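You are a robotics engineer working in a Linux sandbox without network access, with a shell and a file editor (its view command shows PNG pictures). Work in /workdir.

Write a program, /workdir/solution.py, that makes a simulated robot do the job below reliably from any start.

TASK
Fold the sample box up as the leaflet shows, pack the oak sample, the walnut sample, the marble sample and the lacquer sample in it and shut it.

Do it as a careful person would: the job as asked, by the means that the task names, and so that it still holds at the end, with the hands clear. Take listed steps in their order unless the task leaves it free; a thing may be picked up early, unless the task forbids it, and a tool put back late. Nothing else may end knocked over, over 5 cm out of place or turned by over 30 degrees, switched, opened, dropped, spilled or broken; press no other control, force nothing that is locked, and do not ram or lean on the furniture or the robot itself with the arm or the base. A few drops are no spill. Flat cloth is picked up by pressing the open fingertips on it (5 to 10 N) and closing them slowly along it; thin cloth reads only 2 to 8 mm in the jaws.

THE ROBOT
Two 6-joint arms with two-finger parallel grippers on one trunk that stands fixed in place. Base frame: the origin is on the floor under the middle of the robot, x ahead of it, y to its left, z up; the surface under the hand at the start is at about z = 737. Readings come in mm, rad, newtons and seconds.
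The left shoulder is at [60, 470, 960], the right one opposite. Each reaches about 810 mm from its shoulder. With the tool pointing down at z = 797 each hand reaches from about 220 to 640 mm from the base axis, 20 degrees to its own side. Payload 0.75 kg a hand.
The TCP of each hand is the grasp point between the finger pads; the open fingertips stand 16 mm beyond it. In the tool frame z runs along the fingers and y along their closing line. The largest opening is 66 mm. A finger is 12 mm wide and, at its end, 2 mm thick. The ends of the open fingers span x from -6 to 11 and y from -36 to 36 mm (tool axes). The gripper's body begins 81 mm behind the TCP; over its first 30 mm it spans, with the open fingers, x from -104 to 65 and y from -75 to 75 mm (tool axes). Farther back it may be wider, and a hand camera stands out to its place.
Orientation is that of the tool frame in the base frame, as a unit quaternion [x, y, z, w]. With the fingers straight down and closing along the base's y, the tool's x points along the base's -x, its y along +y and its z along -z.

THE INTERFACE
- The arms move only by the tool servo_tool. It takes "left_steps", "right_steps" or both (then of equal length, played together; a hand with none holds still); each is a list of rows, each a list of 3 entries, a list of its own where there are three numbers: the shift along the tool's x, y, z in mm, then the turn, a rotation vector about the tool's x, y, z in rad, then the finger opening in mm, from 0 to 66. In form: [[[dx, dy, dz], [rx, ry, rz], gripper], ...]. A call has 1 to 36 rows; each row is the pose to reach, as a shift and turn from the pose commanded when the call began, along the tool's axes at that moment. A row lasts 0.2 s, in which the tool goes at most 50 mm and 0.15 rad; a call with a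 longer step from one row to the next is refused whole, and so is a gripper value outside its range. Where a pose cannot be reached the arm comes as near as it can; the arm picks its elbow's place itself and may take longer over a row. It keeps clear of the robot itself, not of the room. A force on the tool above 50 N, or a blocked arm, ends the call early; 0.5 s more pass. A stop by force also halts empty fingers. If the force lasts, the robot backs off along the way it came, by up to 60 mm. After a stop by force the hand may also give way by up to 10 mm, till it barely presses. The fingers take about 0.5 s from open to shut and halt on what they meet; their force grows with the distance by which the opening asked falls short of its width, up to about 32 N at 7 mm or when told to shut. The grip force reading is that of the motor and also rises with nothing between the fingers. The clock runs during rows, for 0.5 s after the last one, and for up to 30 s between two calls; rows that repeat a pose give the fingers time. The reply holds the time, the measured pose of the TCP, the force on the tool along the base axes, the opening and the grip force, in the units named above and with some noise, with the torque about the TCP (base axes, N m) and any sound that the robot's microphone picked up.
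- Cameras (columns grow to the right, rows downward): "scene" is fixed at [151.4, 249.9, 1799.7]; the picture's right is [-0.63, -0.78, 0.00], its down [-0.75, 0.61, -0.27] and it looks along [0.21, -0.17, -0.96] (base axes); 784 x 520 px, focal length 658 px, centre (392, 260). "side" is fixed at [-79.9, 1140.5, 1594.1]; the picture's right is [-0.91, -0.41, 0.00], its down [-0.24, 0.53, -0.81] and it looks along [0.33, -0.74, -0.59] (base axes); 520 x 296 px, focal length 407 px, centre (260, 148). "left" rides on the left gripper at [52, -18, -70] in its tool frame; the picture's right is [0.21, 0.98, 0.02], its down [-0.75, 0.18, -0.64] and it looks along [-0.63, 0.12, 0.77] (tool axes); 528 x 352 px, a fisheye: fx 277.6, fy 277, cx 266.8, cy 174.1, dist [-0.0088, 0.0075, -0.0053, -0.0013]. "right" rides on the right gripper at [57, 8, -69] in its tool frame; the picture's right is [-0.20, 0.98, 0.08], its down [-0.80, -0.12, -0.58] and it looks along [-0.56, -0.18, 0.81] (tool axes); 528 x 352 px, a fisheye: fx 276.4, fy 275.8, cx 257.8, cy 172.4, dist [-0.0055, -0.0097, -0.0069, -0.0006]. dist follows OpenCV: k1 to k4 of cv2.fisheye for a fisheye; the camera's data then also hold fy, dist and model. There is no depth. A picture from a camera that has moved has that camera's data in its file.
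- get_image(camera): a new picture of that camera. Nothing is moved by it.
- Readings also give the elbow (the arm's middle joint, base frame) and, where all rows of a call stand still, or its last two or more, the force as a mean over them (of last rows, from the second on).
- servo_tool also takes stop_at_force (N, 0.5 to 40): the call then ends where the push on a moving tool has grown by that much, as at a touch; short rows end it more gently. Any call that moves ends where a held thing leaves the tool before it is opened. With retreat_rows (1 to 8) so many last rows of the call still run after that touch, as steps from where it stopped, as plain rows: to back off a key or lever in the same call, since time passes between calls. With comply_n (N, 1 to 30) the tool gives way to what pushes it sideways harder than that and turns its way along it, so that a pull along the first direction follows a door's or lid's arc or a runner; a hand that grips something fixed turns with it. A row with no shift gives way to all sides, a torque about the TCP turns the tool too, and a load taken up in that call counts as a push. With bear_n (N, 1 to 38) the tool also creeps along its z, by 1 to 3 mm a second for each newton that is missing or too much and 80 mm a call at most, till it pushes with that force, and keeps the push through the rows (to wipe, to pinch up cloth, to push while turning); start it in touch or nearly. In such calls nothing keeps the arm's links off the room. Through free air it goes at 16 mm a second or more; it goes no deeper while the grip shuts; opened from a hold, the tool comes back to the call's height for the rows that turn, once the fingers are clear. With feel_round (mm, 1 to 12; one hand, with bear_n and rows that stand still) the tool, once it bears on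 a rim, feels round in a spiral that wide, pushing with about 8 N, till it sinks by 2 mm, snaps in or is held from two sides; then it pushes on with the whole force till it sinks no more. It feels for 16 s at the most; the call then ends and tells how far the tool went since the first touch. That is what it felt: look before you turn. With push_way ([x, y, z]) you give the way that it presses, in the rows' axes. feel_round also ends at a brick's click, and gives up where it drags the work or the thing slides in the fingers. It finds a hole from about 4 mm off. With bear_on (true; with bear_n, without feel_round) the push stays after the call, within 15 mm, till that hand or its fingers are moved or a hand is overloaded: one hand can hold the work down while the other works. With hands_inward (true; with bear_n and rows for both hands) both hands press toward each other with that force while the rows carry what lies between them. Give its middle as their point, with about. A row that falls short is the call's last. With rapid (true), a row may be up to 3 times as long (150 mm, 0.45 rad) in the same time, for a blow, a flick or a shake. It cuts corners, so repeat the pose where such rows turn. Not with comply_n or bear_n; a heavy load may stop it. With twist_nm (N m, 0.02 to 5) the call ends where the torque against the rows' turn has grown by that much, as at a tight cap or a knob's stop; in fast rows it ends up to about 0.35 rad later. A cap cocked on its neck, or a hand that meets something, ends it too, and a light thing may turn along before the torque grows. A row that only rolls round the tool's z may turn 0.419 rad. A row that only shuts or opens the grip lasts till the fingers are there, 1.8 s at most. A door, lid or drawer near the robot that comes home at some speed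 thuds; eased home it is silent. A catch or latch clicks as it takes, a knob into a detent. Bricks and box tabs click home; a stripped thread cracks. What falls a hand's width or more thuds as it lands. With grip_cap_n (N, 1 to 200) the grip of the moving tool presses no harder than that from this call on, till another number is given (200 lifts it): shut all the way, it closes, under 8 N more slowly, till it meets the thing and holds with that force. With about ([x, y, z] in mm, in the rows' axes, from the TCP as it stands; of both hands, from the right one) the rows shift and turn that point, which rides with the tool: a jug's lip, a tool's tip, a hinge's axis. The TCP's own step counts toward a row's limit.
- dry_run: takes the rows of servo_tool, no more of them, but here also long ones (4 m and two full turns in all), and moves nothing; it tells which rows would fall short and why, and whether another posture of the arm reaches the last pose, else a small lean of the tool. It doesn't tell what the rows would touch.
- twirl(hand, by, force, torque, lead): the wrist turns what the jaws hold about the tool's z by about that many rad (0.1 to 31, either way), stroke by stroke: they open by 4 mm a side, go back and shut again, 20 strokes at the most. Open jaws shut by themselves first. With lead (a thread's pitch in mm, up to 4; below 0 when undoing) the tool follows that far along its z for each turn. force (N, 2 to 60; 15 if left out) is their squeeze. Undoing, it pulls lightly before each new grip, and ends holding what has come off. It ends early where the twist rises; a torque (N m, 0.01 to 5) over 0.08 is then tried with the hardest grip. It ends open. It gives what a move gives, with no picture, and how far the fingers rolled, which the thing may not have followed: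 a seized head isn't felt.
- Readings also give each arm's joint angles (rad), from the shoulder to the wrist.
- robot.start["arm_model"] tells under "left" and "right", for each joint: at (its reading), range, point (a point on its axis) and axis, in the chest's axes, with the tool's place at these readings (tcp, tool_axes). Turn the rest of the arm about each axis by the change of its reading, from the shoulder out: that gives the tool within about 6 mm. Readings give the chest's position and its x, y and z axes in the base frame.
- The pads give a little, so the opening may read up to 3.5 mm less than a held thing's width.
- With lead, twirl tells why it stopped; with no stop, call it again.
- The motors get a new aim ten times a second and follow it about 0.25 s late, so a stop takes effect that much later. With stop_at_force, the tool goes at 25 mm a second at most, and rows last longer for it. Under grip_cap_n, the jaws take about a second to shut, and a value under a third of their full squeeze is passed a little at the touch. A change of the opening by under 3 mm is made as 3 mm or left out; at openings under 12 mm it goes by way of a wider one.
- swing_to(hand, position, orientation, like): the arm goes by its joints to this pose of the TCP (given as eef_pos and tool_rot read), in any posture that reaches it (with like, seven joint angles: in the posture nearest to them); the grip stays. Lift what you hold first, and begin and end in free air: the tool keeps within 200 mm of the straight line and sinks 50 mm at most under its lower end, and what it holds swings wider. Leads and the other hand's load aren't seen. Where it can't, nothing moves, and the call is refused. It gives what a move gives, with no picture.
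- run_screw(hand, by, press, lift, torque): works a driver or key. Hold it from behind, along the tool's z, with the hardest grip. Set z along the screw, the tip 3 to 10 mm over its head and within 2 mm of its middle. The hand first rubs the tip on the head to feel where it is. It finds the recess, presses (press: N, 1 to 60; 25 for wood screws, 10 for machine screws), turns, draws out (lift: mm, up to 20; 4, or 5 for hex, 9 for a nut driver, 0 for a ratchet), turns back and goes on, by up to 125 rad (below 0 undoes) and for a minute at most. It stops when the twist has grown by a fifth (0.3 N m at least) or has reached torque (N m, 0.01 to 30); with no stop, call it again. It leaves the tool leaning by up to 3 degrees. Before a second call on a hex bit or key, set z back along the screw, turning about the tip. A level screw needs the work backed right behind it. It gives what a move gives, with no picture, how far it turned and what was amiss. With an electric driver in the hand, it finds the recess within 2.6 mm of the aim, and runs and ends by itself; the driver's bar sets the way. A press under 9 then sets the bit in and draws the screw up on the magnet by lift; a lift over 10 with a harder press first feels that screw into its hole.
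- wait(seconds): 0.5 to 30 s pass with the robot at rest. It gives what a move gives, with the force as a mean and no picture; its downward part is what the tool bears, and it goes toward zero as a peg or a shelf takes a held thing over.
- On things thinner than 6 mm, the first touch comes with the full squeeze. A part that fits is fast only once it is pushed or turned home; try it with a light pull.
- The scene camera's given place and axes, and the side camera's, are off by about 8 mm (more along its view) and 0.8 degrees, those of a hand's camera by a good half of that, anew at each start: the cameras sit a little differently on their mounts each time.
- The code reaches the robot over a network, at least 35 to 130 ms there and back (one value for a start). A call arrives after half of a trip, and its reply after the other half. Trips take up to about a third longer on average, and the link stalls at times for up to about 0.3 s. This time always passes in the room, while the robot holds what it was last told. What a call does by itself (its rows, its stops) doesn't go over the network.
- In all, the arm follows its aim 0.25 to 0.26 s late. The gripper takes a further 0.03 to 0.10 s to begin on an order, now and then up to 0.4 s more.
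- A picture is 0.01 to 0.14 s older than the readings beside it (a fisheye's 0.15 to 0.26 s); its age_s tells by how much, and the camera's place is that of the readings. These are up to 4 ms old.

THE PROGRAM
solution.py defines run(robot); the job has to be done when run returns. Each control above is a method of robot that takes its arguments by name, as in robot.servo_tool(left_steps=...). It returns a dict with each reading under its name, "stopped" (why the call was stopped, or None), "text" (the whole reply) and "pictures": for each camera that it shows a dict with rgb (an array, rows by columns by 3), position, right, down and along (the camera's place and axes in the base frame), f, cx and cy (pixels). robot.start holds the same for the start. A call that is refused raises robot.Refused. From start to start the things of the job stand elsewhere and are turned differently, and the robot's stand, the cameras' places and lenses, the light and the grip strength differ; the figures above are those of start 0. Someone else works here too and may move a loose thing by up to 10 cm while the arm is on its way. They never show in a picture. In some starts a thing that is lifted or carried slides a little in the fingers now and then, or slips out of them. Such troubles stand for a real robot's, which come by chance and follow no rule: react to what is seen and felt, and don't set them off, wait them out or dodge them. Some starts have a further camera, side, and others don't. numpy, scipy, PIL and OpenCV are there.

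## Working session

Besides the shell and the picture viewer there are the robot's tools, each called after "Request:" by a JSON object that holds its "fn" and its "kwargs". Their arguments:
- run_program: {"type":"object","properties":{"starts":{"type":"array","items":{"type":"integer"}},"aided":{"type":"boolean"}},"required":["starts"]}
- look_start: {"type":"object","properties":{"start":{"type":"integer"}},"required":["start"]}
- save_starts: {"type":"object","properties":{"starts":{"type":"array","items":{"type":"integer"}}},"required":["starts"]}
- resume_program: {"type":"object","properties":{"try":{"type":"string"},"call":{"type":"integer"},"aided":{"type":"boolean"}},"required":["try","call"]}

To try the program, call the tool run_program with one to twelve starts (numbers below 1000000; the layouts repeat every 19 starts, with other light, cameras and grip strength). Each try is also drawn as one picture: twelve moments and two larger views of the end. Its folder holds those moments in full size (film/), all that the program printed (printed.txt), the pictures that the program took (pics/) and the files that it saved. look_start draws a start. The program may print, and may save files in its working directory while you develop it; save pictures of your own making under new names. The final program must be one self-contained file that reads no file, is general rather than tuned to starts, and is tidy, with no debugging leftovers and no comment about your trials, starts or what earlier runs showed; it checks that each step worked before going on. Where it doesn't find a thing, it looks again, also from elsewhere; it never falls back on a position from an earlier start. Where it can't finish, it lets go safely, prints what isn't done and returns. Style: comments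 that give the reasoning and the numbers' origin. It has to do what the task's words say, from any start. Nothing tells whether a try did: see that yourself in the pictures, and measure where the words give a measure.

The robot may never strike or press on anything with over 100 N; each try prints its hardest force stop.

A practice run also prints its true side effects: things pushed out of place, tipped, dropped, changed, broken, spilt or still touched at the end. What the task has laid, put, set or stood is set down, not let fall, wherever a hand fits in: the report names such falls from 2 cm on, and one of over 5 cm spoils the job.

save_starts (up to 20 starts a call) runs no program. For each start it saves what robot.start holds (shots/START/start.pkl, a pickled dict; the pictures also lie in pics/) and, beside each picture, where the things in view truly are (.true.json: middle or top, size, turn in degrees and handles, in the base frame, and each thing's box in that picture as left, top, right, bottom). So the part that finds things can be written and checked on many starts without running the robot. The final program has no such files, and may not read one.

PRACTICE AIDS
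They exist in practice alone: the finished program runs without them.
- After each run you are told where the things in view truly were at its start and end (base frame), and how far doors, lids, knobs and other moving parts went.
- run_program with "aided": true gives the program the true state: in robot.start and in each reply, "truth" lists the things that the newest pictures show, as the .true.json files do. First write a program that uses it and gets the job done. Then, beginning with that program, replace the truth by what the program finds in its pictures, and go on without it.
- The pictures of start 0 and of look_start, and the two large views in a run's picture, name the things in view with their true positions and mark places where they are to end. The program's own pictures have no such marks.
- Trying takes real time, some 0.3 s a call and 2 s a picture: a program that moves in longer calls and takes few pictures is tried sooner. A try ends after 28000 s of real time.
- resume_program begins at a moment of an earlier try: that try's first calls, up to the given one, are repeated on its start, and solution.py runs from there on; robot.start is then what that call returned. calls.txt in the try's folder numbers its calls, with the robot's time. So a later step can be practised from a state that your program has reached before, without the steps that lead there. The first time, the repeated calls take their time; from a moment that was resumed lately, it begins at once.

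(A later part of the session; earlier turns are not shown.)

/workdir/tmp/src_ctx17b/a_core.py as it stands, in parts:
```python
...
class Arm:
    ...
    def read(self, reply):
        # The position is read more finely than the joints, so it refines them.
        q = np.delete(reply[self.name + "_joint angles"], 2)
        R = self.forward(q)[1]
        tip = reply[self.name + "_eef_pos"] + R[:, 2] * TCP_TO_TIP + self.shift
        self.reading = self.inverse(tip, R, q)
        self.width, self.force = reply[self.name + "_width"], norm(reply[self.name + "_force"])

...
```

View /workdir/tmp/s.png

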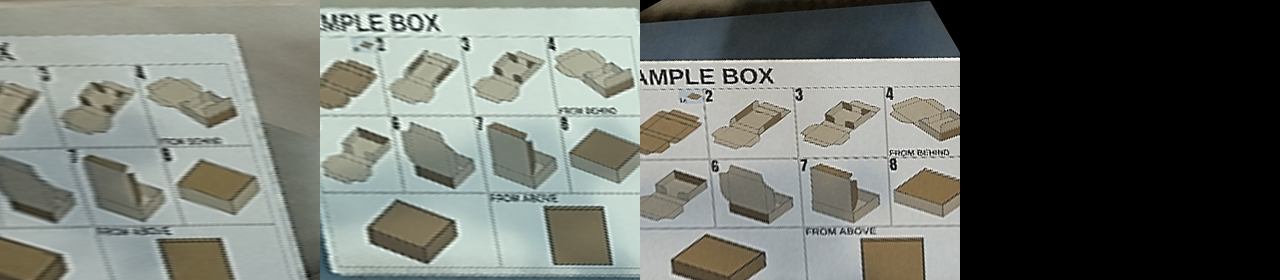

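```bash
cd /workdir && f=$(grep -l "does not reach" runs/136_*/log.txt); echo $f; grep -B9 -A7 "does not reach" $f | cut -c1-190; for p in "not gripped" "something is in" "no hand reaches"; do echo "--- $p"; grep -B5 -A4 "$p" runs/136_*/log.txt | cut -c10-210; done
```

```text
runs/136_start2024/log.txt
#337   over lag 4,3,-3 push -4,0,-5 w60.6 F18 err 0,-2,-2,-2 RS=134
#345   look 0.95 [414.  58.] 18 err -1,1,-2,-1 RS=80
#345 ===== 4 fold the right back ear t=708
#345 held fold the right back ear (0, 1) 48 ((0, -40, 2), 0, 40, 1, 66.0) 21 31 False
#354   look 0.98 [414.  57.] 18 err -1,0,-1,0 
#362   over lag 0,0,0 push 0,0,0 w9.4 F15 err 0,0,-1,-1 RBE=157
#369   look 0.98 [413.  57.] 19 err 0,-1,-1,0 RBE=92
#369 ===== 5 fold the left back ear t=771
#369 held fold the left back ear (0, 1) 7 ((0, -40, 2), 0, 40, 1, 66.0) 21 7 True
#372 SETBACK the left arm does not reach [273. 133. 768.]
#386   look 0.96 [412.  57.] 19 err -1,0,-1,0 
#386 held fold the left back ear (0, 1) 8 ((0, -40, 2), -30, 28, 1, 66.0) 25 8 False
#395   look 0.98 [413.  58.] 19 err 0,0,-1,0 
#398 SETBACK the left arm does not reach [273. 134. 768.]
#412   look 0.96 [412.  57.] 19 err -1,0,-1,0 
#412 held fold the left back ear (0, 1) 8 ((0, -40, 2), -30, 28, 1, 66.0) 25 8 False
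#423   look 0.98 [413.  58.] 19 err 0,0,-1,0 
#428 SETBACK the left arm does not reach [273. 134. 768.]
#442   look 0.97 [413.  58.] 19 err -2,0,-1,0 
#445   sample oak [ 630.  -154.5] moved 3 0.94 err [-2.  -0.5] 1
#447   sample walnut [ 641.5 -250. ] moved 2 0.93 err [-0.5  0. ] 2
#449   sample marble [ 551.5 -218.5] moved 2 0.96 err [-0.5 -0.5] -1
#451   sample lacquer [ 567.  -311.5] moved 3 0.93 err [-1.  -0.5] 1
#451 goal [404.  60. 736.] 12
#452 plan draw the box along left ('left side', 40, 0, -1) 17 17
--- not gripped
start2010/log.txt-#107   sample oak [567.  -76.5] moved 2 0.96 err [ 0.  -3.5] -1
start2010/log.txt-#107 plan carry the oak sample right (24, 0, 1, 0) 16 16
start2010/log.txt-#110   sample oak [564. -78.] moved 3 0.85 err [ 26. -27.] 0
start2010/log.txt-#114   down lag 0,-1,-2 push 0,0,-7 w65.4 F6 err -1,-2,2,0 
start2010/log.txt-#116   gripped lag -2,1,-2 push 0,0,0 w33.3 F8 err -1,-2,2,0 
start2010/log.txt:#116 SETBACK the oak sample was not gripped
start2010/log.txt-#128   look 0.99 [473. 232.] 2 err 0,-2,2,0 
start2010/log.txt-#128 goal [404.   76.  736.1] 0
start2010/log.txt-#131 respot failed oak []
start2010/log.txt-#135   sample oak [492.  -19.5] moved 2 0.97 err [ 0.  -3.5] 0
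--- something is in
start2012/log.txt-#527   over lag 1,0,0 push 0,0,0 w7.6 F15 err 0,-1,-2,-1 L=12 FL=-1
start2012/log.txt-#529 !! servo_tool stopped in row 6 (left hand): the held thing left the tool; the commanded pose is now the measured one
start2012/log.txt-#539   look 0.95 [393. -36.] 1 err -1,-3,-2,0 WT=88 FL=4
start2012/log.txt-#539 ===== 11 fold the right wing t=1249
start2012/log.txt-#539 held fold the right wing (0, -18, -1) 30 ((0, 0, 2), 0, 0, 1, 66.0) 29 30 False
start2012/log.txt:#546 SETBACK something is in the right hand's way
start2012/log.txt-#558   look 0.97 [393. -36.] 1 err -1,-3,-2,0 BW=38 L=-0
start2012/log.txt-#558 held fold the right wing (0, -18, -1) 30 ((0, 0, 2), 0, 0, 1, 66.0) 29 30 False
start2012/log.txt-#566   look 0.96 [393. -36.] 1 err -2,-3,-2,0 
start2012/log.txt-#570   grip lag 0,-1,0 push 0,0,0 w1.8 F11 err -2,-3,-2,0 
--- no hand reaches
start2026/log.txt-#628 !! servo_tool head pan, tilt: [0.19, 1.115]
start2026/log.txt-#629 !! servo_tool head pan, tilt: [0.19, 1.115]
start2026/log.txt-#631 !! servo_tool head pan, tilt: [0.19, 1.115]
start2026/log.txt-#632   look 0.82 [430.  38.] 16 err -4,-4,-3,0 WT=11(est 3) IW=-1(est 11) RFE=91(est 87) LFE=87(est 83)
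start2026/log.txt-#633 !! servo_tool head pan, tilt: [0.19, 1.115]
start2026/log.txt:#633 SETBACK no hand reaches to fold the front wall
start2026/log.txt-#634 !! servo_tool head pan, tilt: [0.19, 1.115]
start2026/log.txt-#636 !! servo_tool head pan, tilt: [0.19, 1.115]
start2026/log.txt-#638 !! servo_tool head pan, tilt: [0.19, 1.115]
start2026/log.txt-#640 !! servo_tool head pan, tilt: [0.19, 1.115]

start2026/log.txt-#679 !! servo_tool head pan, tilt: [0.19, 1.115]
start2026/log.txt-#680 !! servo_tool head pan, tilt: [0.19, 1.115]
start2026/log.txt-#682 !! servo_tool head pan, tilt: [0.19, 1.115]
start2026/log.txt-#683   look 0.86 [418.  35.] 18 err -5,-4,-3,0 WT=18(est 5) IW=-1(est 16) LFE=87(est 83)
start2026/log.txt-#684 !! servo_tool head pan, tilt: [0.19, 1.115]
start2026/log.txt:#684 SETBACK no hand reaches to fold the front wall
start2026/log.txt-#685 !! servo_tool head pan, tilt: [0.19, 1.115]
start2026/log.txt-#687 !! servo_tool head pan, tilt: [0.19, 1.115]
start2026/log.txt-#689 !! servo_tool head pan, tilt: [0.19, 1.115]
start2026/log.txt-#691 !! servo_tool head pan, tilt: [0.19, 1.115]
```

```bash
cd /workdir && ls && wc -l src/*.py solution.py && grep -n "does not reach\|OutOfReach" src/*.py
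```

```text
__pycache__
dev
pics
runs
shots
solution.py
src
start0
tmp
   538 src/a_core.py
   496 src/b_vision.py
   171 src/c_table.py
   300 src/d_bench.py
   589 src/e_fold.py
   481 src/f_pack.py
    70 src/g_run.py
    95 src/z_dev.py
  2590 solution.py
  5330 total
src/a_core.py:29:class OutOfReach(Setback):
src/a_core.py:366:                raise Setback(f"the {arm.name} arm does not reach {pose.p.round()}")
src/a_core.py:499:            raise OutOfReach(f"no hand reaches to {purpose}")
src/d_bench.py:252:            raise OutOfReach(f"no hand reaches to hold the box to {purpose}")
src/d_bench.py:265:            raise OutOfReach(f"the hands are in each other's way to {purpose}")
src/g_run.py:51:            if place and isinstance(setback, OutOfReach):  # the box has to come closer, even if it juts out more
```

```bash
cd /workdir && cat src/g_run.py
```

```text
# ---------------------------------------------------------------- the job

def refine_calibration(bench):
    """Add close views of the blank where the hands will work on it."""
    bench.survey([(-130, 220, 0), (0, 300, 70), (200, 230, -60)])


# What to do, where the box has to be for it, and how.
STEPS = [
    ("find the blank and the samples", None, take_stock),
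    ("calibrate the hands", LEFT_PLACE, refine_calibration),
    *[(f"fold the {side}", LEFT_PLACE, fold_side, side) for side in SIDES],
    *[(f"fold the {ear}", LEFT_PLACE, fold_ear, ear) for ear in ("right back ear", "left back ear")],
    ("calibrate the hands again", RIGHT_PLACE, refine_calibration),
    *[(f"fold the {ear}", RIGHT_PLACE, fold_ear, ear) for ear in ("right front ear", "left front ear")],
    ("fold and lock the front wall", RIGHT_PLACE, fold_front),
    ("raise the back wall", RIGHT_PLACE, raise_back_wall),
    ("fold the right wing", RIGHT_PLACE, fold_in_jaws, "right wing", (120, 266), 96, 86),
    ("fold the left wing", RIGHT_PLACE, fold_in_jaws, "left wing", (-120, 266), 96, 86),
    ("fold the flap", RIGHT_PLACE, fold_in_jaws, "flap", (0, 318), 68, 55, 25),
    *[(f"pack the {name} sample", None, pack, name) for name in SAMPLE_COLOURS],
    ("shut the box", None, shut_lid),
]
TRIES = 12


def attempt(bench, place, step, *arguments):
    """Do a step; after a setback let go, see how the box stands and try again."""
    leeway = 25
    for count in range(TRIES):
        bench.setbacks = count
        try:
            if count:
                bench.let_go()
                if bench.table:
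                    bench.look_again()
            if count % 4 == 3:  # someone may have moved a sample into the way
                for name in list(bench.samples):
                    sight_sample(bench, name)
            if place:
                slide_box(bench, place, leeway)
            return step(bench, *arguments)
        except Setback as setback:
            DEV.log("SETBACK", setback)  # DEV
            if DEV.give_up(setback): raise GiveUp(setback)  # DEV
            if count == TRIES - 1:
                raise GiveUp(setback) from None
            leeway = 10 if count % 3 == 2 else 25
            if place and isinstance(setback, OutOfReach):  # the box has to come closer, even if it juts out more
                leeway, place = 0, place._replace(inset=max(place.inset - 3, -10))


def run(robot):
    bench = Bench(robot)
    bench = DEV.begin(bench)  # DEV
    for index, (what, *how) in enumerate(STEPS):
        if DEV.step(bench, index, what): continue  # DEV
        try:
            attempt(bench, *how)
        except GiveUp as reason:
            print(f"Could not {what}: {reason}.")
            break  # DEV
            print("Not done:", "; ".join(entry[0] for entry in STEPS[index:]))
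            break
    try:
        bench.let_go()
    except Setback as setback:
        print(f"The hands could not be drawn back: {setback}.")
```

```bash
cd /workdir && sed -n 325,400p src/a_core.py
```

```text
class Rig:
    """Plans and sends the motions of the two arms."""

    def __init__(self, robot):
        self.robot = robot
        self.left, self.right = self.arms = [Arm(name, robot.start) for name in ("left", "right")]
        self.obstacles = NO_BALLS  # the leaflet's stand
        self.table_z = TABLE_Z
        self.clicks = 0

    def other(self, arm):
        return self.right if arm is self.left else self.left

    def call(self, control, **arguments):
        try:
            reply = getattr(self.robot, control)(**arguments)
        except self.robot.Refused as refusal:
            raise Setback(f"{control} was refused: {refusal}") from None
        if control not in ("get_image", "dry_run"):
            for arm in self.arms:
                arm.read(reply)
        self.clicks += reply["text"].count("click")
        DEV.reply(control, reply)  # DEV
        return reply

    def wait(self, seconds):
        self.call("wait", seconds=seconds)

    def move(self, arm, poses, step=25, turn=0.1, dwell=0, touching=False, **options):
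        """Go through the poses in straight lines, then stay for `dwell` rows.

        In free air, what the arm falls short by is trimmed off its next commands.
        """
        poses = between(arm.goal, poses, step, turn)
        free = not (touching or arm.push.any())
        q, moved_from, rows = arm.goal_q, (arm.q if free else arm.goal_q.copy()), []
        for pose in poses + poses[-1:] * dwell:
            q = arm.inverse(pose.p, pose.R, q)
            if (np.any(q - arm.offset < JOINT_LOW + 0.02) or np.any(q - arm.offset > JOINT_HIGH - 0.02)
                    or norm(arm.forward(q)[0] - pose.p) > 1):
                raise Setback(f"the {arm.name} arm does not reach {pose.p.round()}")
            moving = abs(q - moved_from) > 0.0015
            arm.heading[moving] = np.sign(q - moved_from)[moving]
            moved_from[moving] = q[moving]
            rows.append((arm.command_for(q), pose.width))
        arm.goal_q, arm.goal = q, poses[-1]
        before = arm.q
        self.send(arm, rows, 42 if free else 12, options)
        DEV.moved(arm, free)  # DEV
        if free:
            # A joint that has stayed stuck beyond its goal tells nothing.
            tells = (abs(arm.q - before) > 0.002) | ((q - arm.q) * arm.heading > 0)
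            arm.trim += 0.6 * tells * np.clip(q - arm.q, -0.01, 0.01)

    def send(self, arm, rows, longest, options):
        """Send joint commands as servo rows, each within the limits for a row."""
        while rows:
            split, last = [], arm.command
            for command, width in rows:
                (p0, R0), (p1, R1) = arm.tcp(last), arm.tcp(command)
                count = int(np.ceil(max(norm(p1 - p0) / longest, norm(to_rotvec(R0.T @ R1)) / 0.135,
                                        abs(command - last).max() / 0.16, 1) - 1e-3))
                split += [(last + (command - last) * k / count, width) for k in range(1, count + 1)]
                last = command
            reply = self.call("servo_tool", **arm.steps(split[:36]), **options)
            (arm.command, width), rows = split[:36][-1], split[36:]
            other = self.other(arm)
            if "held thing left" in reply["text"]:
                # Card that slides in the jaws ends a call too; callers check the opening.
                # A stop resets both hands' commands, so the other has to take up its push anew.
                arm.stopped()
                other.stopped()
                if other.push.any():
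                    self.move(other, [other.goal])
                row = re.search(r"in row (\d+)", reply["text"])
```

```bash
cd /workdir && sed -i 's/raise Setback(f"the {arm.name} arm does not reach/raise OutOfReach(f"the {arm.name} arm does not reach/' src/a_core.py && grep -n "does not reach" src/a_core.py && grep -n "except" src/[a-g]_*.py && python3 dev/mk.py final && wc -l solution.py && grep -c DEV solution.py; cp solution.py tmp/final_c.py; python3 -c "import ast;ast.parse(open('/workdir/solution.py').read())"
```

```text
366:                raise OutOfReach(f"the {arm.name} arm does not reach {pose.p.round()}")
src/a_core.py:342:        except self.robot.Refused as refusal:
src/a_core.py:445:            except Setback:
src/a_core.py:450:        """Distance of balls from the platform, the obstacles and, fingers excepted, the table.
src/d_bench.py:290:        except Setback:
src/f_pack.py:368:    except Setback:
src/g_run.py:45:        except Setback as setback:
src/g_run.py:62:        except GiveUp as reason:
src/g_run.py:69:    except Setback as setback:
2590 lines
2590 solution.py
0
```

Request:
{"fn": "run_program", "kwargs": {"starts": [3000,3001,3002,3003,3004,3005,3006,3007,3008,3009], "aided": false}}

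```text
start 3000: the program ran to its end; ended at 1901 s after 818 calls; force stops 0; side effects: none; picture: runs/137_start3000/film.png
truly, at the start (base frame, mm): sample box middle [377.0, 114.0, 732.0], turned 15.0 degrees; oak sample middle [571.0, -119.0, 740.0], turned 102.0 degrees; sample box inside top [377.0, 116.0, 734.0], turned 15.0 degrees; walnut sample middle [369.0, -152.0, 740.0], turned 68.0 degrees; marble sample middle [468.0, -107.0, 740.0], turned -100.0 degrees; lacquer sample middle [302.0, -263.0, 740.0], turned -154.0 degrees; sample box left side middle [266.0, 84.0, 732.0], turned to 0.0 degrees (shut 90.0, open 0.0); sample box front wall middle [406.0, 7.0, 732.0], turned to -0.0 degrees (shut 90.0, open 0.0); sample box left front ear middle [295.0, -24.0, 732.0], turned to -0.0 degrees (shut 90.0, open 0.0); sample box wall top middle [413.0, -19.0, 732.0], turned to -0.0 degrees (shut 90.0, open 0.0); sample box back wall middle [349.0, 221.0, 732.0], turned to -0.0 degrees (shut 90.0, open 0.0); sample box left back ear middle [237.0, 191.0, 732.0], turned to 0.0 degrees (shut 90.0, open 0.0); sample box inner wall middle [420.0, -45.0, 732.0], turned to 0.0 degrees (shut 90.0, open 0.0); sample box right side middle [489.0, 144.0, 732.0], turned to 0.0 degrees (shut 90.0, open 0.0); sample box right front ear middle [518.0, 36.0, 732.0], turned to -0.0 degrees (shut 90.0, open 0.0); sample box right back ear middle [460.0, 251.0, 732.0], turned to 0.0 degrees (shut 90.0, open 0.0)
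truly, at the end (base frame, mm): sample box middle [399.0, -11.0, 732.0], turned 2.0 degrees; oak sample middle [434.0, 29.0, 743.0], turned -177.0 degrees; sample box inside top [399.0, -9.0, 734.0], turned 2.0 degrees; walnut sample middle [368.0, 28.0, 743.0], turned -178.0 degrees; marble sample middle [368.0, -46.0, 743.0], turned 3.0 degrees; lacquer sample middle [435.0, -45.0, 743.0], turned -178.0 degrees; sample box left front ear middle [340.0, -96.0, 757.0], turned to 89.6 degrees (shut 90.0, open 0.0); sample box wall top middle [403.0, -94.0, 780.0], turned to 88.8 degrees (shut 90.0, open 0.0); sample box front wall middle [403.0, -98.0, 756.0], turned to 89.4 degrees (shut 90.0, open 0.0); sample box inner wall middle [402.0, -90.0, 757.0], turned to 90.3 degrees (shut 90.0, open 0.0); sample box lid flap middle [402.0, -86.0, 760.0], turned to 86.9 degrees (shut 90.0, open 0.0); sample box left back ear middle [332.0, 70.0, 756.0], turned to 89.4 degrees (shut 90.0, open 0.0); sample box back wall middle [396.0, 77.0, 756.0], turned to 87.4 degrees (shut 90.0, open 0.0); sample box right front ear middle [465.0, -92.0, 757.0], turned to 89.6 degrees (shut 90.0, open 0.0); sample box right back ear middle [461.0, 75.0, 756.0], turned to 89.4 degrees (shut 90.0, open 0.0); sample box left side middle [308.0, -14.0, 756.0], turned to 89.6 degrees (shut 90.0, open 0.0)
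truly, parts that move: sample box left side turns from 90 (shut) to 0 (open) degrees: 0 at the start, 0 to 136.3 on the way, 89.6 at the end; sample box front wall turns from 90 (shut) to 0 (open) degrees: -0 at the start, -0.1 to 91.1 on the way, 89.4 at the end; sample box left front ear turns from 90 (shut) to 0 (open) degrees: -0 at the start, -3.7 to 145.3 on the way, 89.6 at the end; sample box wall top turns from 90 (shut) to 0 (open) degrees: -0 at the start, -0 to 93.9 on the way, 88.8 at the end; sample box back wall turns from 90 (shut) to 0 (open) degrees: -0 at the start, -2 to 90.6 on the way, 87.4 at the end; sample box left back ear turns from 90 (shut) to 0 (open) degrees: 0 at the start, -3.7 to 153.4 on the way, 89.4 at the end; sample box inner wall turns from 90 (shut) to 0 (open) degrees: 0 at the start, -0.3 to 124.1 on the way, 90.3 at the end; sample box right side turns from 90 (shut) to 0 (open) degrees: 0 at the start, 0 to 134.3 on the way, 89.6 at the end

start 3001: the program ran to its end; ended at 1772 s after 710 calls; force stops 0; side effects: none; picture: runs/137_start3001/film.png
truly, at the start (base frame, mm): sample box middle [333.0, 52.0, 734.0], turned -7.0 degrees; oak sample middle [384.0, -182.0, 743.0], turned -89.0 degrees; sample box inside top [333.0, 54.0, 736.0], turned -7.0 degrees; walnut sample middle [506.0, -234.0, 743.0], turned 175.0 degrees; marble sample middle [266.0, -312.0, 743.0], turned -133.0 degrees; lacquer sample middle [491.0, -394.0, 743.0], turned -43.0 degrees; sample box right side middle [448.0, 39.0, 734.0], turned to 0.0 degrees (shut 90.0, open 0.0); sample box back wall middle [346.0, 162.0, 734.0], turned to -0.0 degrees (shut 90.0, open 0.0); sample box front wall middle [320.0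, -58.0, 734.0], turned to -0.0 degrees (shut 90.0, open 0.0); sample box left side middle [218.0, 66.0, 734.0], turned to 0.0 degrees (shut 90.0, open 0.0); sample box wall top middle [317.0, -85.0, 734.0], turned to -0.0 degrees (shut 90.0, open 0.0); sample box right back ear middle [461.0, 148.0, 734.0], turned to 0.0 degrees (shut 90.0, open 0.0); sample box right front ear middle [435.0, -73.0, 734.0], turned to -0.0 degrees (shut 90.0, open 0.0); sample box inner wall middle [314.0, -112.0, 734.0], turned to 0.0 degrees (shut 90.0, open 0.0); sample box left back ear middle [231.0, 175.0, 734.0], turned to 0.0 degrees (shut 90.0, open 0.0); sample box left front ear middle [205.0, -46.0, 734.0], turned to -0.0 degrees (shut 90.0, open 0.0)
truly, at the end (base frame, mm): sample box middle [399.0, -30.0, 734.0], turned 1.0 degrees; oak sample middle [435.0, 14.0, 746.0], turned 2.0 degrees; sample box inside top [399.0, -28.0, 736.0], turned 1.0 degrees; walnut sample middle [368.0, 5.0, 746.0], turned -180.0 degrees; marble sample middle [435.0, -57.0, 746.0], turned -179.0 degrees; lacquer sample middle [370.0, -66.0, 746.0], turned 1.0 degrees; sample box left front ear middle [339.0, -115.0, 759.0], turned to 89.6 degrees (shut 90.0, open 0.0); sample box wall top middle [401.0, -113.0, 783.0], turned to 88.3 degrees (shut 90.0, open 0.0); sample box front wall middle [401.0, -117.0, 759.0], turned to 89.4 degrees (shut 90.0, open 0.0); sample box inner wall middle [401.0, -110.0, 759.0], turned to 90.9 degrees (shut 90.0, open 0.0); sample box lid flap middle [401.0, -105.0, 763.0], turned to 86.9 degrees (shut 90.0, open 0.0); sample box right front ear middle [463.0, -112.0, 759.0], turned to 89.6 degrees (shut 90.0, open 0.0); sample box left back ear middle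 [333.0, 52.0, 759.0], turned to 89.4 degrees (shut 90.0, open 0.0); sample box back wall middle [398.0, 58.0, 759.0], turned to 87.4 degrees (shut 90.0, open 0.0); sample box left side middle [308.0, -32.0, 759.0], turned to 89.6 degrees (shut 90.0, open 0.0); sample box left lid wing middle [313.0, -28.0, 764.0], turned to 93.0 degrees (shut 90.0, open 0.0)
truly, parts that move: sample box right side turns from 90 (shut) to 0 (open) degrees: 0 at the start, 0 to 133.3 on the way, 89.6 at the end; sample box back wall turns from 90 (shut) to 0 (open) degrees: -0 at the start, -2.9 to 90.6 on the way, 87.4 at the end; sample box front wall turns from 90 (shut) to 0 (open) degrees: -0 at the start, -0.1 to 90.6 on the way, 89.4 at the end; sample box left side turns from 90 (shut) to 0 (open) degrees: 0 at the start, 0 to 136.6 on the way, 89.6 at the end; sample box wall top turns from 90 (shut) to 0 (open) degrees: -0 at the start, -0 to 94 on the way, 88.3 at the end; sample box right back ear turns from 90 (shut) to 0 (open) degrees: 0 at the start, -0.1 to 154.6 on the way, 89.4 at the end; sample box right front ear turns from 90 (shut) to 0 (open) degrees: -0 at the start, -0.2 to 142.8 on the way, 89.6 at the end; sample box inner wall turns from 90 (shut) to 0 (open) degrees: 0 at the start, -0.3 to 125 on the way, 90.9 at the end

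start 3002: the program ran to its end; ended at 2048 s after 872 calls; force stops 0; side effects: none; picture: runs/137_start3002/film.png
truly, at the start (base frame, mm): sample box middle [489.0, 228.0, 738.0], turned 12.0 degrees; oak sample middle [308.0, -141.0, 746.0], turned -9.0 degrees; sample box inside top [489.0, 229.0, 740.0], turned 12.0 degrees; walnut sample middle [508.0, -53.0, 746.0], turned 55.0 degrees; marble sample middle [348.0, -17.0, 746.0], turned -122.0 degrees; lacquer sample middle [447.0, -187.0, 746.0], turned -153.0 degrees; sample box left side middle [376.0, 203.0, 738.0], turned to 0.0 degrees (shut 90.0, open 0.0); sample box back wall middle [466.0, 336.0, 738.0], turned to -0.0 degrees (shut 90.0, open 0.0); sample box left back ear middle [353.0, 311.0, 738.0], turned to 0.0 degrees (shut 90.0, open 0.0); sample box front wall middle [512.0, 119.0, 738.0], turned to -0.0 degrees (shut 90.0, open 0.0); sample box left front ear middle [400.0, 93.0, 738.0], turned to -0.0 degrees (shut 90.0, open 0.0); sample box right side middle [602.0, 252.0, 738.0], turned to 0.0 degrees (shut 90.0, open 0.0); sample box wall top middle [518.0, 93.0, 738.0], turned to -0.0 degrees (shut 90.0, open 0.0); sample box right back ear middle [579.0, 360.0, 738.0], turned to 0.0 degrees (shut 90.0, open 0.0); sample box inner wall middle [523.0, 66.0, 738.0], turned to 0.0 degrees (shut 90.0, open 0.0); sample box lid middle [443.0, 439.0, 738.0], turned to 0.0 degrees (shut 90.0, open 0.0)
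truly, at the end (base frame, mm): sample box middle [390.0, -34.0, 738.0], turned -1.0 degrees; oak sample middle [426.0, 5.0, 749.0], turned 0.0 degrees; sample box inside top [390.0, -32.0, 740.0], turned -1.0 degrees; walnut sample middle [360.0, 6.0, 749.0], turned -179.0 degrees; marble sample middle [427.0, -67.0, 749.0], turned -180.0 degrees; lacquer sample middle [358.0, -68.0, 749.0], turned -1.0 degrees; sample box wall top middle [388.0, -118.0, 786.0], turned to 89.0 degrees (shut 90.0, open 0.0); sample box left front ear middle [326.0, -116.0, 763.0], turned to 89.6 degrees (shut 90.0, open 0.0); sample box front wall middle [388.0, -121.0, 763.0], turned to 89.4 degrees (shut 90.0, open 0.0); sample box inner wall middle [388.0, -114.0, 763.0], turned to 90.1 degrees (shut 90.0, open 0.0); sample box lid flap middle [388.0, -109.0, 765.0], turned to 86.4 degrees (shut 90.0, open 0.0); sample box right front ear middle [450.0, -119.0, 763.0], turned to 89.6 degrees (shut 90.0, open 0.0); sample box left back ear middle [327.0, 51.0, 763.0], turned to 89.4 degrees (shut 90.0, open 0.0); sample box back wall middle [392.0, 54.0, 763.0], turned to 87.4 degrees (shut 90.0, open 0.0); sample box left side middle [298.0, -32.0, 763.0], turned to 89.6 degrees (shut 90.0, open 0.0); sample box left lid wing middle [304.0, -28.0, 767.0], turned to 92.3 degrees (shut 90.0, open 0.0)
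truly, parts that move: sample box left side turns from 90 (shut) to 0 (open) degrees: 0 at the start, 0 to 136.6 on the way, 89.6 at the end; sample box back wall turns from 90 (shut) to 0 (open) degrees: -0 at the start, -1.3 to 90.6 on the way, 87.4 at the end; sample box left back ear turns from 90 (shut) to 0 (open) degrees: 0 at the start, -4.3 to 152.4 on the way, 89.4 at the end; sample box front wall turns from 90 (shut) to 0 (open) degrees: -0 at the start, -2.2 to 91.6 on the way, 89.4 at the end; sample box left front ear turns from 90 (shut) to 0 (open) degrees: -0 at the start, -4.3 to 143.9 on the way, 89.6 at the end; sample box right side turns from 90 (shut) to 0 (open) degrees: 0 at the start, 0 to 134.3 on the way, 89.3 at the end; sample box wall top turns from 90 (shut) to 0 (open) degrees: -0 at the start, -0.1 to 94 on the way, 89 at the end; sample box right back ear turns from 90 (shut) to 0 (open) degrees: 0 at the start, -0.3 to 156.6 on the way, 89.4 at the end

start 3003: the program ran to its end; ended at 1679 s after 691 calls; force stops 0; side effects: none; picture: runs/137_start3003/film.png
truly, at the start (base frame, mm): sample box middle [373.0, 128.0, 738.0], turned -12.0 degrees; oak sample middle [449.0, -283.0, 745.0], turned 145.0 degrees; sample box inside top [373.0, 130.0, 740.0], turned -12.0 degrees; walnut sample middle [561.0, -149.0, 745.0], turned -105.0 degrees; marble sample middle [254.0, -151.0, 745.0], turned -112.0 degrees; lacquer sample middle [224.0, -258.0, 745.0], turned 69.0 degrees; sample box front wall middle [350.0, 20.0, 738.0], turned to -0.0 degrees (shut 90.0, open 0.0); sample box wall top middle [345.0, -7.0, 738.0], turned to -0.0 degrees (shut 90.0, open 0.0); sample box inner wall middle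 [339.0, -33.0, 738.0], turned to 0.0 degrees (shut 90.0, open 0.0); sample box left front ear middle [237.0, 42.0, 738.0], turned to -0.0 degrees (shut 90.0, open 0.0); sample box right front ear middle [463.0, -5.0, 738.0], turned to -0.0 degrees (shut 90.0, open 0.0); sample box left side middle [260.0, 152.0, 738.0], turned to 0.0 degrees (shut 90.0, open 0.0); sample box right side middle [486.0, 105.0, 738.0], turned to 0.0 degrees (shut 90.0, open 0.0); sample box back wall middle [395.0, 237.0, 738.0], turned to -0.0 degrees (shut 90.0, open 0.0); sample box left back ear middle [282.0, 260.0, 738.0], turned to 0.0 degrees (shut 90.0, open 0.0); sample box right back ear middle [508.0, 213.0, 738.0], turned to 0.0 degrees (shut 90.0, open 0.0)
truly, at the end (base frame, mm): sample box middle [395.0, -40.0, 738.0], turned 1.0 degrees; oak sample middle [426.0, 2.0, 748.0], turned -178.0 degrees; sample box inside top [395.0, -39.0, 740.0], turned 1.0 degrees; walnut sample middle [360.0, 3.0, 748.0], turned 1.0 degrees; lacquer sample middle [429.0, -72.0, 748.0], turned 1.0 degrees; sample box left front ear middle [334.0, -125.0, 762.0], turned to 89.6 degrees (shut 90.0, open 0.0); sample box wall top middle [396.0, -124.0, 786.0], turned to 88.5 degrees (shut 90.0, open 0.0); sample box front wall middle [396.0, -127.0, 762.0], turned to 89.4 degrees (shut 90.0, open 0.0); sample box inner wall middle [396.0, -120.0, 763.0], turned to 90.7 degrees (shut 90.0, open 0.0); sample box lid flap middle [396.0, -116.0, 766.0], turned to 86.8 degrees (shut 90.0, open 0.0); sample box right front ear middle [459.0, -123.0, 762.0], turned to 89.6 degrees (shut 90.0, open 0.0); sample box left back ear middle [329.0, 42.0, 762.0], turned to 89.4 degrees (shut 90.0,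 open 0.0); sample box left side middle [303.0, -42.0, 762.0], turned to 89.6 degrees (shut 90.0, open 0.0); sample box left lid wing middle [308.0, -38.0, 767.0], turned to 91.5 degrees (shut 90.0, open 0.0); sample box back wall middle [393.0, 47.0, 762.0], turned to 87.4 degrees (shut 90.0, open 0.0); sample box lid middle [395.0, -33.0, 786.0], turned to 92.8 degrees (shut 90.0, open 0.0)
truly, parts that move: sample box front wall turns from 90 (shut) to 0 (open) degrees: -0 at the start, -0.1 to 90.6 on the way, 89.4 at the end; sample box wall top turns from 90 (shut) to 0 (open) degrees: -0 at the start, -0.1 to 93.9 on the way, 88.5 at the end; sample box inner wall turns from 90 (shut) to 0 (open) degrees: 0 at the start, -0.3 to 125.8 on the way, 90.7 at the end; sample box left front ear turns from 90 (shut) to 0 (open) degrees: -0 at the start, -4.5 to 141.9 on the way, 89.6 at the end; sample box right front ear turns from 90 (shut) to 0 (open) degrees: -0 at the start, -0.3 to 146.3 on the way, 89.6 at the end; sample box left side turns from 90 (shut) to 0 (open) degrees: 0 at the start, 0 to 136.7 on the way, 89.6 at the end; sample box right side turns from 90 (shut) to 0 (open) degrees: 0 at the start, 0 to 134.3 on the way, 89.6 at the end; sample box back wall turns from 90 (shut) to 0 (open) degrees: -0 at the start, -2.8 to 90.6 on the way, 87.4 at the end

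start 3004: the program ran to its end; ended at 1806 s after 783 calls; force stops 0; side effects: none; picture: runs/137_start3004/film.png
truly, at the start (base frame, mm): sample box middle [481.0, 190.0, 733.0], turned 13.0 degrees; oak sample middle [457.0, -168.0, 740.0], turned -19.0 degrees; sample box inside top [480.0, 191.0, 734.0], turned 13.0 degrees; walnut sample middle [305.0, -159.0, 740.0], turned 94.0 degrees; marble sample middle [531.0, -239.0, 740.0], turned -91.0 degrees; lacquer sample middle [364.0, -62.0, 740.0], turned -152.0 degrees; sample box left side middle [368.0, 164.0, 733.0], turned to 0.0 degrees (shut 90.0, open 0.0); sample box left front ear middle [392.0, 55.0, 733.0], turned to -0.0 degrees (shut 90.0, open 0.0); sample box inner wall middle [517.0, 29.0, 733.0], turned to 0.0 degrees (shut 90.0, open 0.0); sample box left back ear middle [344.0, 272.0, 733.0], turned to 0.0 degrees (shut 90.0, open 0.0); sample box wall top middle [511.0, 55.0, 733.0], turned to -0.0 degrees (shut 90.0, open 0.0); sample box front wall middle [505.0, 81.0, 733.0], turned to -0.0 degrees (shut 90.0, open 0.0); sample box back wall middle [457.0, 298.0, 733.0], turned to -0.0 degrees (shut 90.0, open 0.0); sample box left lid wing middle [330.0, 381.0, 733.0], turned to 0.0 degrees (shut 90.0, open 0.0); sample box right side middle [594.0, 215.0, 733.0], turned to 0.0 degrees (shut 90.0, open 0.0); sample box lid middle [434.0, 401.0, 733.0], turned to 0.0 degrees (shut 90.0, open 0.0)
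truly, at the end (base frame, mm): sample box middle [396.0, -22.0, 733.0], turned 0.0 degrees; oak sample middle [432.0, 19.0, 743.0], turned 0.0 degrees; sample box inside top [396.0, -20.0, 734.0], turned 0.0 degrees; walnut sample middle [367.0, 19.0, 743.0], turned 180.0 degrees; marble sample middle [366.0, -51.0, 743.0], turned -180.0 degrees; lacquer sample middle [430.0, -53.0, 743.0], turned 1.0 degrees; sample box wall top middle [396.0, -105.0, 781.0], turned to 89.1 degrees (shut 90.0, open 0.0); sample box left front ear middle [333.0, -105.0, 757.0], turned to 89.6 degrees (shut 90.0, open 0.0); sample box front wall middle [396.0, -109.0, 757.0], turned to 89.4 degrees (shut 90.0, open 0.0); sample box inner wall middle [396.0, -102.0, 757.0], turned to 90.1 degrees (shut 90.0, open 0.0); sample box lid flap middle [396.0, -97.0, 761.0], turned to 86.9 degrees (shut 90.0, open 0.0); sample box right front ear middle [458.0, -106.0, 757.0], turned to 89.6 degrees (shut 90.0, open 0.0); sample box left back ear middle [332.0, 62.0, 757.0], turned to 89.4 degrees (shut 90.0, open 0.0); sample box back wall middle [397.0, 66.0, 757.0], turned to 87.4 degrees (shut 90.0, open 0.0); sample box left side middle [305.0, -22.0, 757.0], turned to 89.6 degrees (shut 90.0, open 0.0); sample box left lid wing middle [310.0, -18.0, 762.0], turned to 93.2 degrees (shut 90.0, open 0.0)
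truly, parts that move: sample box left side turns from 90 (shut) to 0 (open) degrees: 0 at the start, 0 to 136.4 on the way, 89.6 at the end; sample box left front ear turns from 90 (shut) to 0 (open) degrees: -0 at the start, -3.9 to 144.2 on the way, 89.6 at the end; sample box inner wall turns from 90 (shut) to 0 (open) degrees: 0 at the start, -0.2 to 120.9 on the way, 90.1 at the end; sample box left back ear turns from 90 (shut) to 0 (open) degrees: 0 at the start, -3.9 to 152.8 on the way, 89.4 at the end; sample box wall top turns from 90 (shut) to 0 (open) degrees: -0 at the start, -0 to 93.9 on the way, 89.1 at the end; sample box front wall turns from 90 (shut) to 0 (open) degrees: -0 at the start, -0.1 to 92.5 on the way, 89.4 at the end; sample box back wall turns from 90 (shut) to 0 (open) degrees: -0 at the start, -0.7 to 90.6 on the way, 87.4 at the end; sample box left lid wing turns from 90 (shut) to 0 (open) degrees: 0 at the start, 0 to 157 on the way, 93.2 at the end

start 3005: the program ran to its end; ended at 1894 s after 807 calls; force stops 0; side effects: none; picture: runs/137_start3005/film.png
truly, at the start (base frame, mm): sample box middle [424.0, 181.0, 735.0], turned 3.0 degrees; oak sample middle [276.0, -15.0, 743.0], turned 98.0 degrees; sample box inside top [424.0, 182.0, 736.0], turned 3.0 degrees; walnut sample middle [410.0, -159.0, 743.0], turned -80.0 degrees; marble sample middle [541.0, -130.0, 743.0], turned 77.0 degrees; lacquer sample middle [433.0, -62.0, 743.0], turned 95.0 degrees; sample box inner wall middle [433.0, 16.0, 735.0], turned to 0.0 degrees (shut 90.0, open 0.0); sample box left side middle [309.0, 174.0, 735.0], turned to 0.0 degrees (shut 90.0, open 0.0); sample box left front ear middle [315.0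, 62.0, 735.0], turned to -0.0 degrees (shut 90.0, open 0.0); sample box wall top middle [432.0, 43.0, 735.0], turned to -0.0 degrees (shut 90.0, open 0.0); sample box front wall middle [430.0, 70.0, 735.0], turned to -0.0 degrees (shut 90.0, open 0.0); sample box left back ear middle [303.0, 284.0, 735.0], turned to 0.0 degrees (shut 90.0, open 0.0); sample box back wall middle [418.0, 291.0, 735.0], turned to -0.0 degrees (shut 90.0, open 0.0); sample box right side middle [540.0, 187.0, 735.0], turned to 0.0 degrees (shut 90.0, open 0.0); sample box right front ear middle [546.0, 75.0, 735.0], turned to -0.0 degrees (shut 90.0, open 0.0); sample box left lid wing middle [306.0, 394.0, 735.0], turned to 0.0 degrees (shut 90.0, open 0.0)
truly, at the end (base frame, mm): sample box middle [396.0, -31.0, 735.0], turned 0.0 degrees; oak sample middle [429.0, 7.0, 746.0], turned 1.0 degrees; sample box inside top [396.0, -29.0, 736.0], turned 0.0 degrees; walnut sample middle [362.0, 8.0, 746.0], turned -1.0 degrees; marble sample middle [362.0, -62.0, 746.0], turned -179.0 degrees; lacquer sample middle [429.0, -66.0, 746.0], turned -1.0 degrees; sample box wall top middle [396.0, -114.0, 783.0], turned to 87.5 degrees (shut 90.0, open 0.0); sample box left front ear middle [334.0, -114.0, 759.0], turned to 89.6 degrees (shut 90.0, open 0.0); sample box front wall middle [396.0, -118.0, 759.0], turned to 89.4 degrees (shut 90.0, open 0.0); sample box inner wall middle [396.0, -110.0, 760.0], turned to 91.6 degrees (shut 90.0, open 0.0); sample box lid flap middle [396.0, -106.0, 763.0], turned to 86.9 degrees (shut 90.0, open 0.0); sample box right front ear middle [459.0, -114.0, 759.0], turned to 89.6 degrees (shut 90.0, open 0.0); sample box left back ear middle [332.0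, 53.0, 759.0], turned to 89.4 degrees (shut 90.0, open 0.0); sample box back wall middle [397.0, 57.0, 759.0], turned to 87.4 degrees (shut 90.0, open 0.0); sample box left side middle [305.0, -31.0, 759.0], turned to 89.6 degrees (shut 90.0, open 0.0); sample box left lid wing middle [310.0, -27.0, 764.0], turned to 92.4 degrees (shut 90.0, open 0.0)
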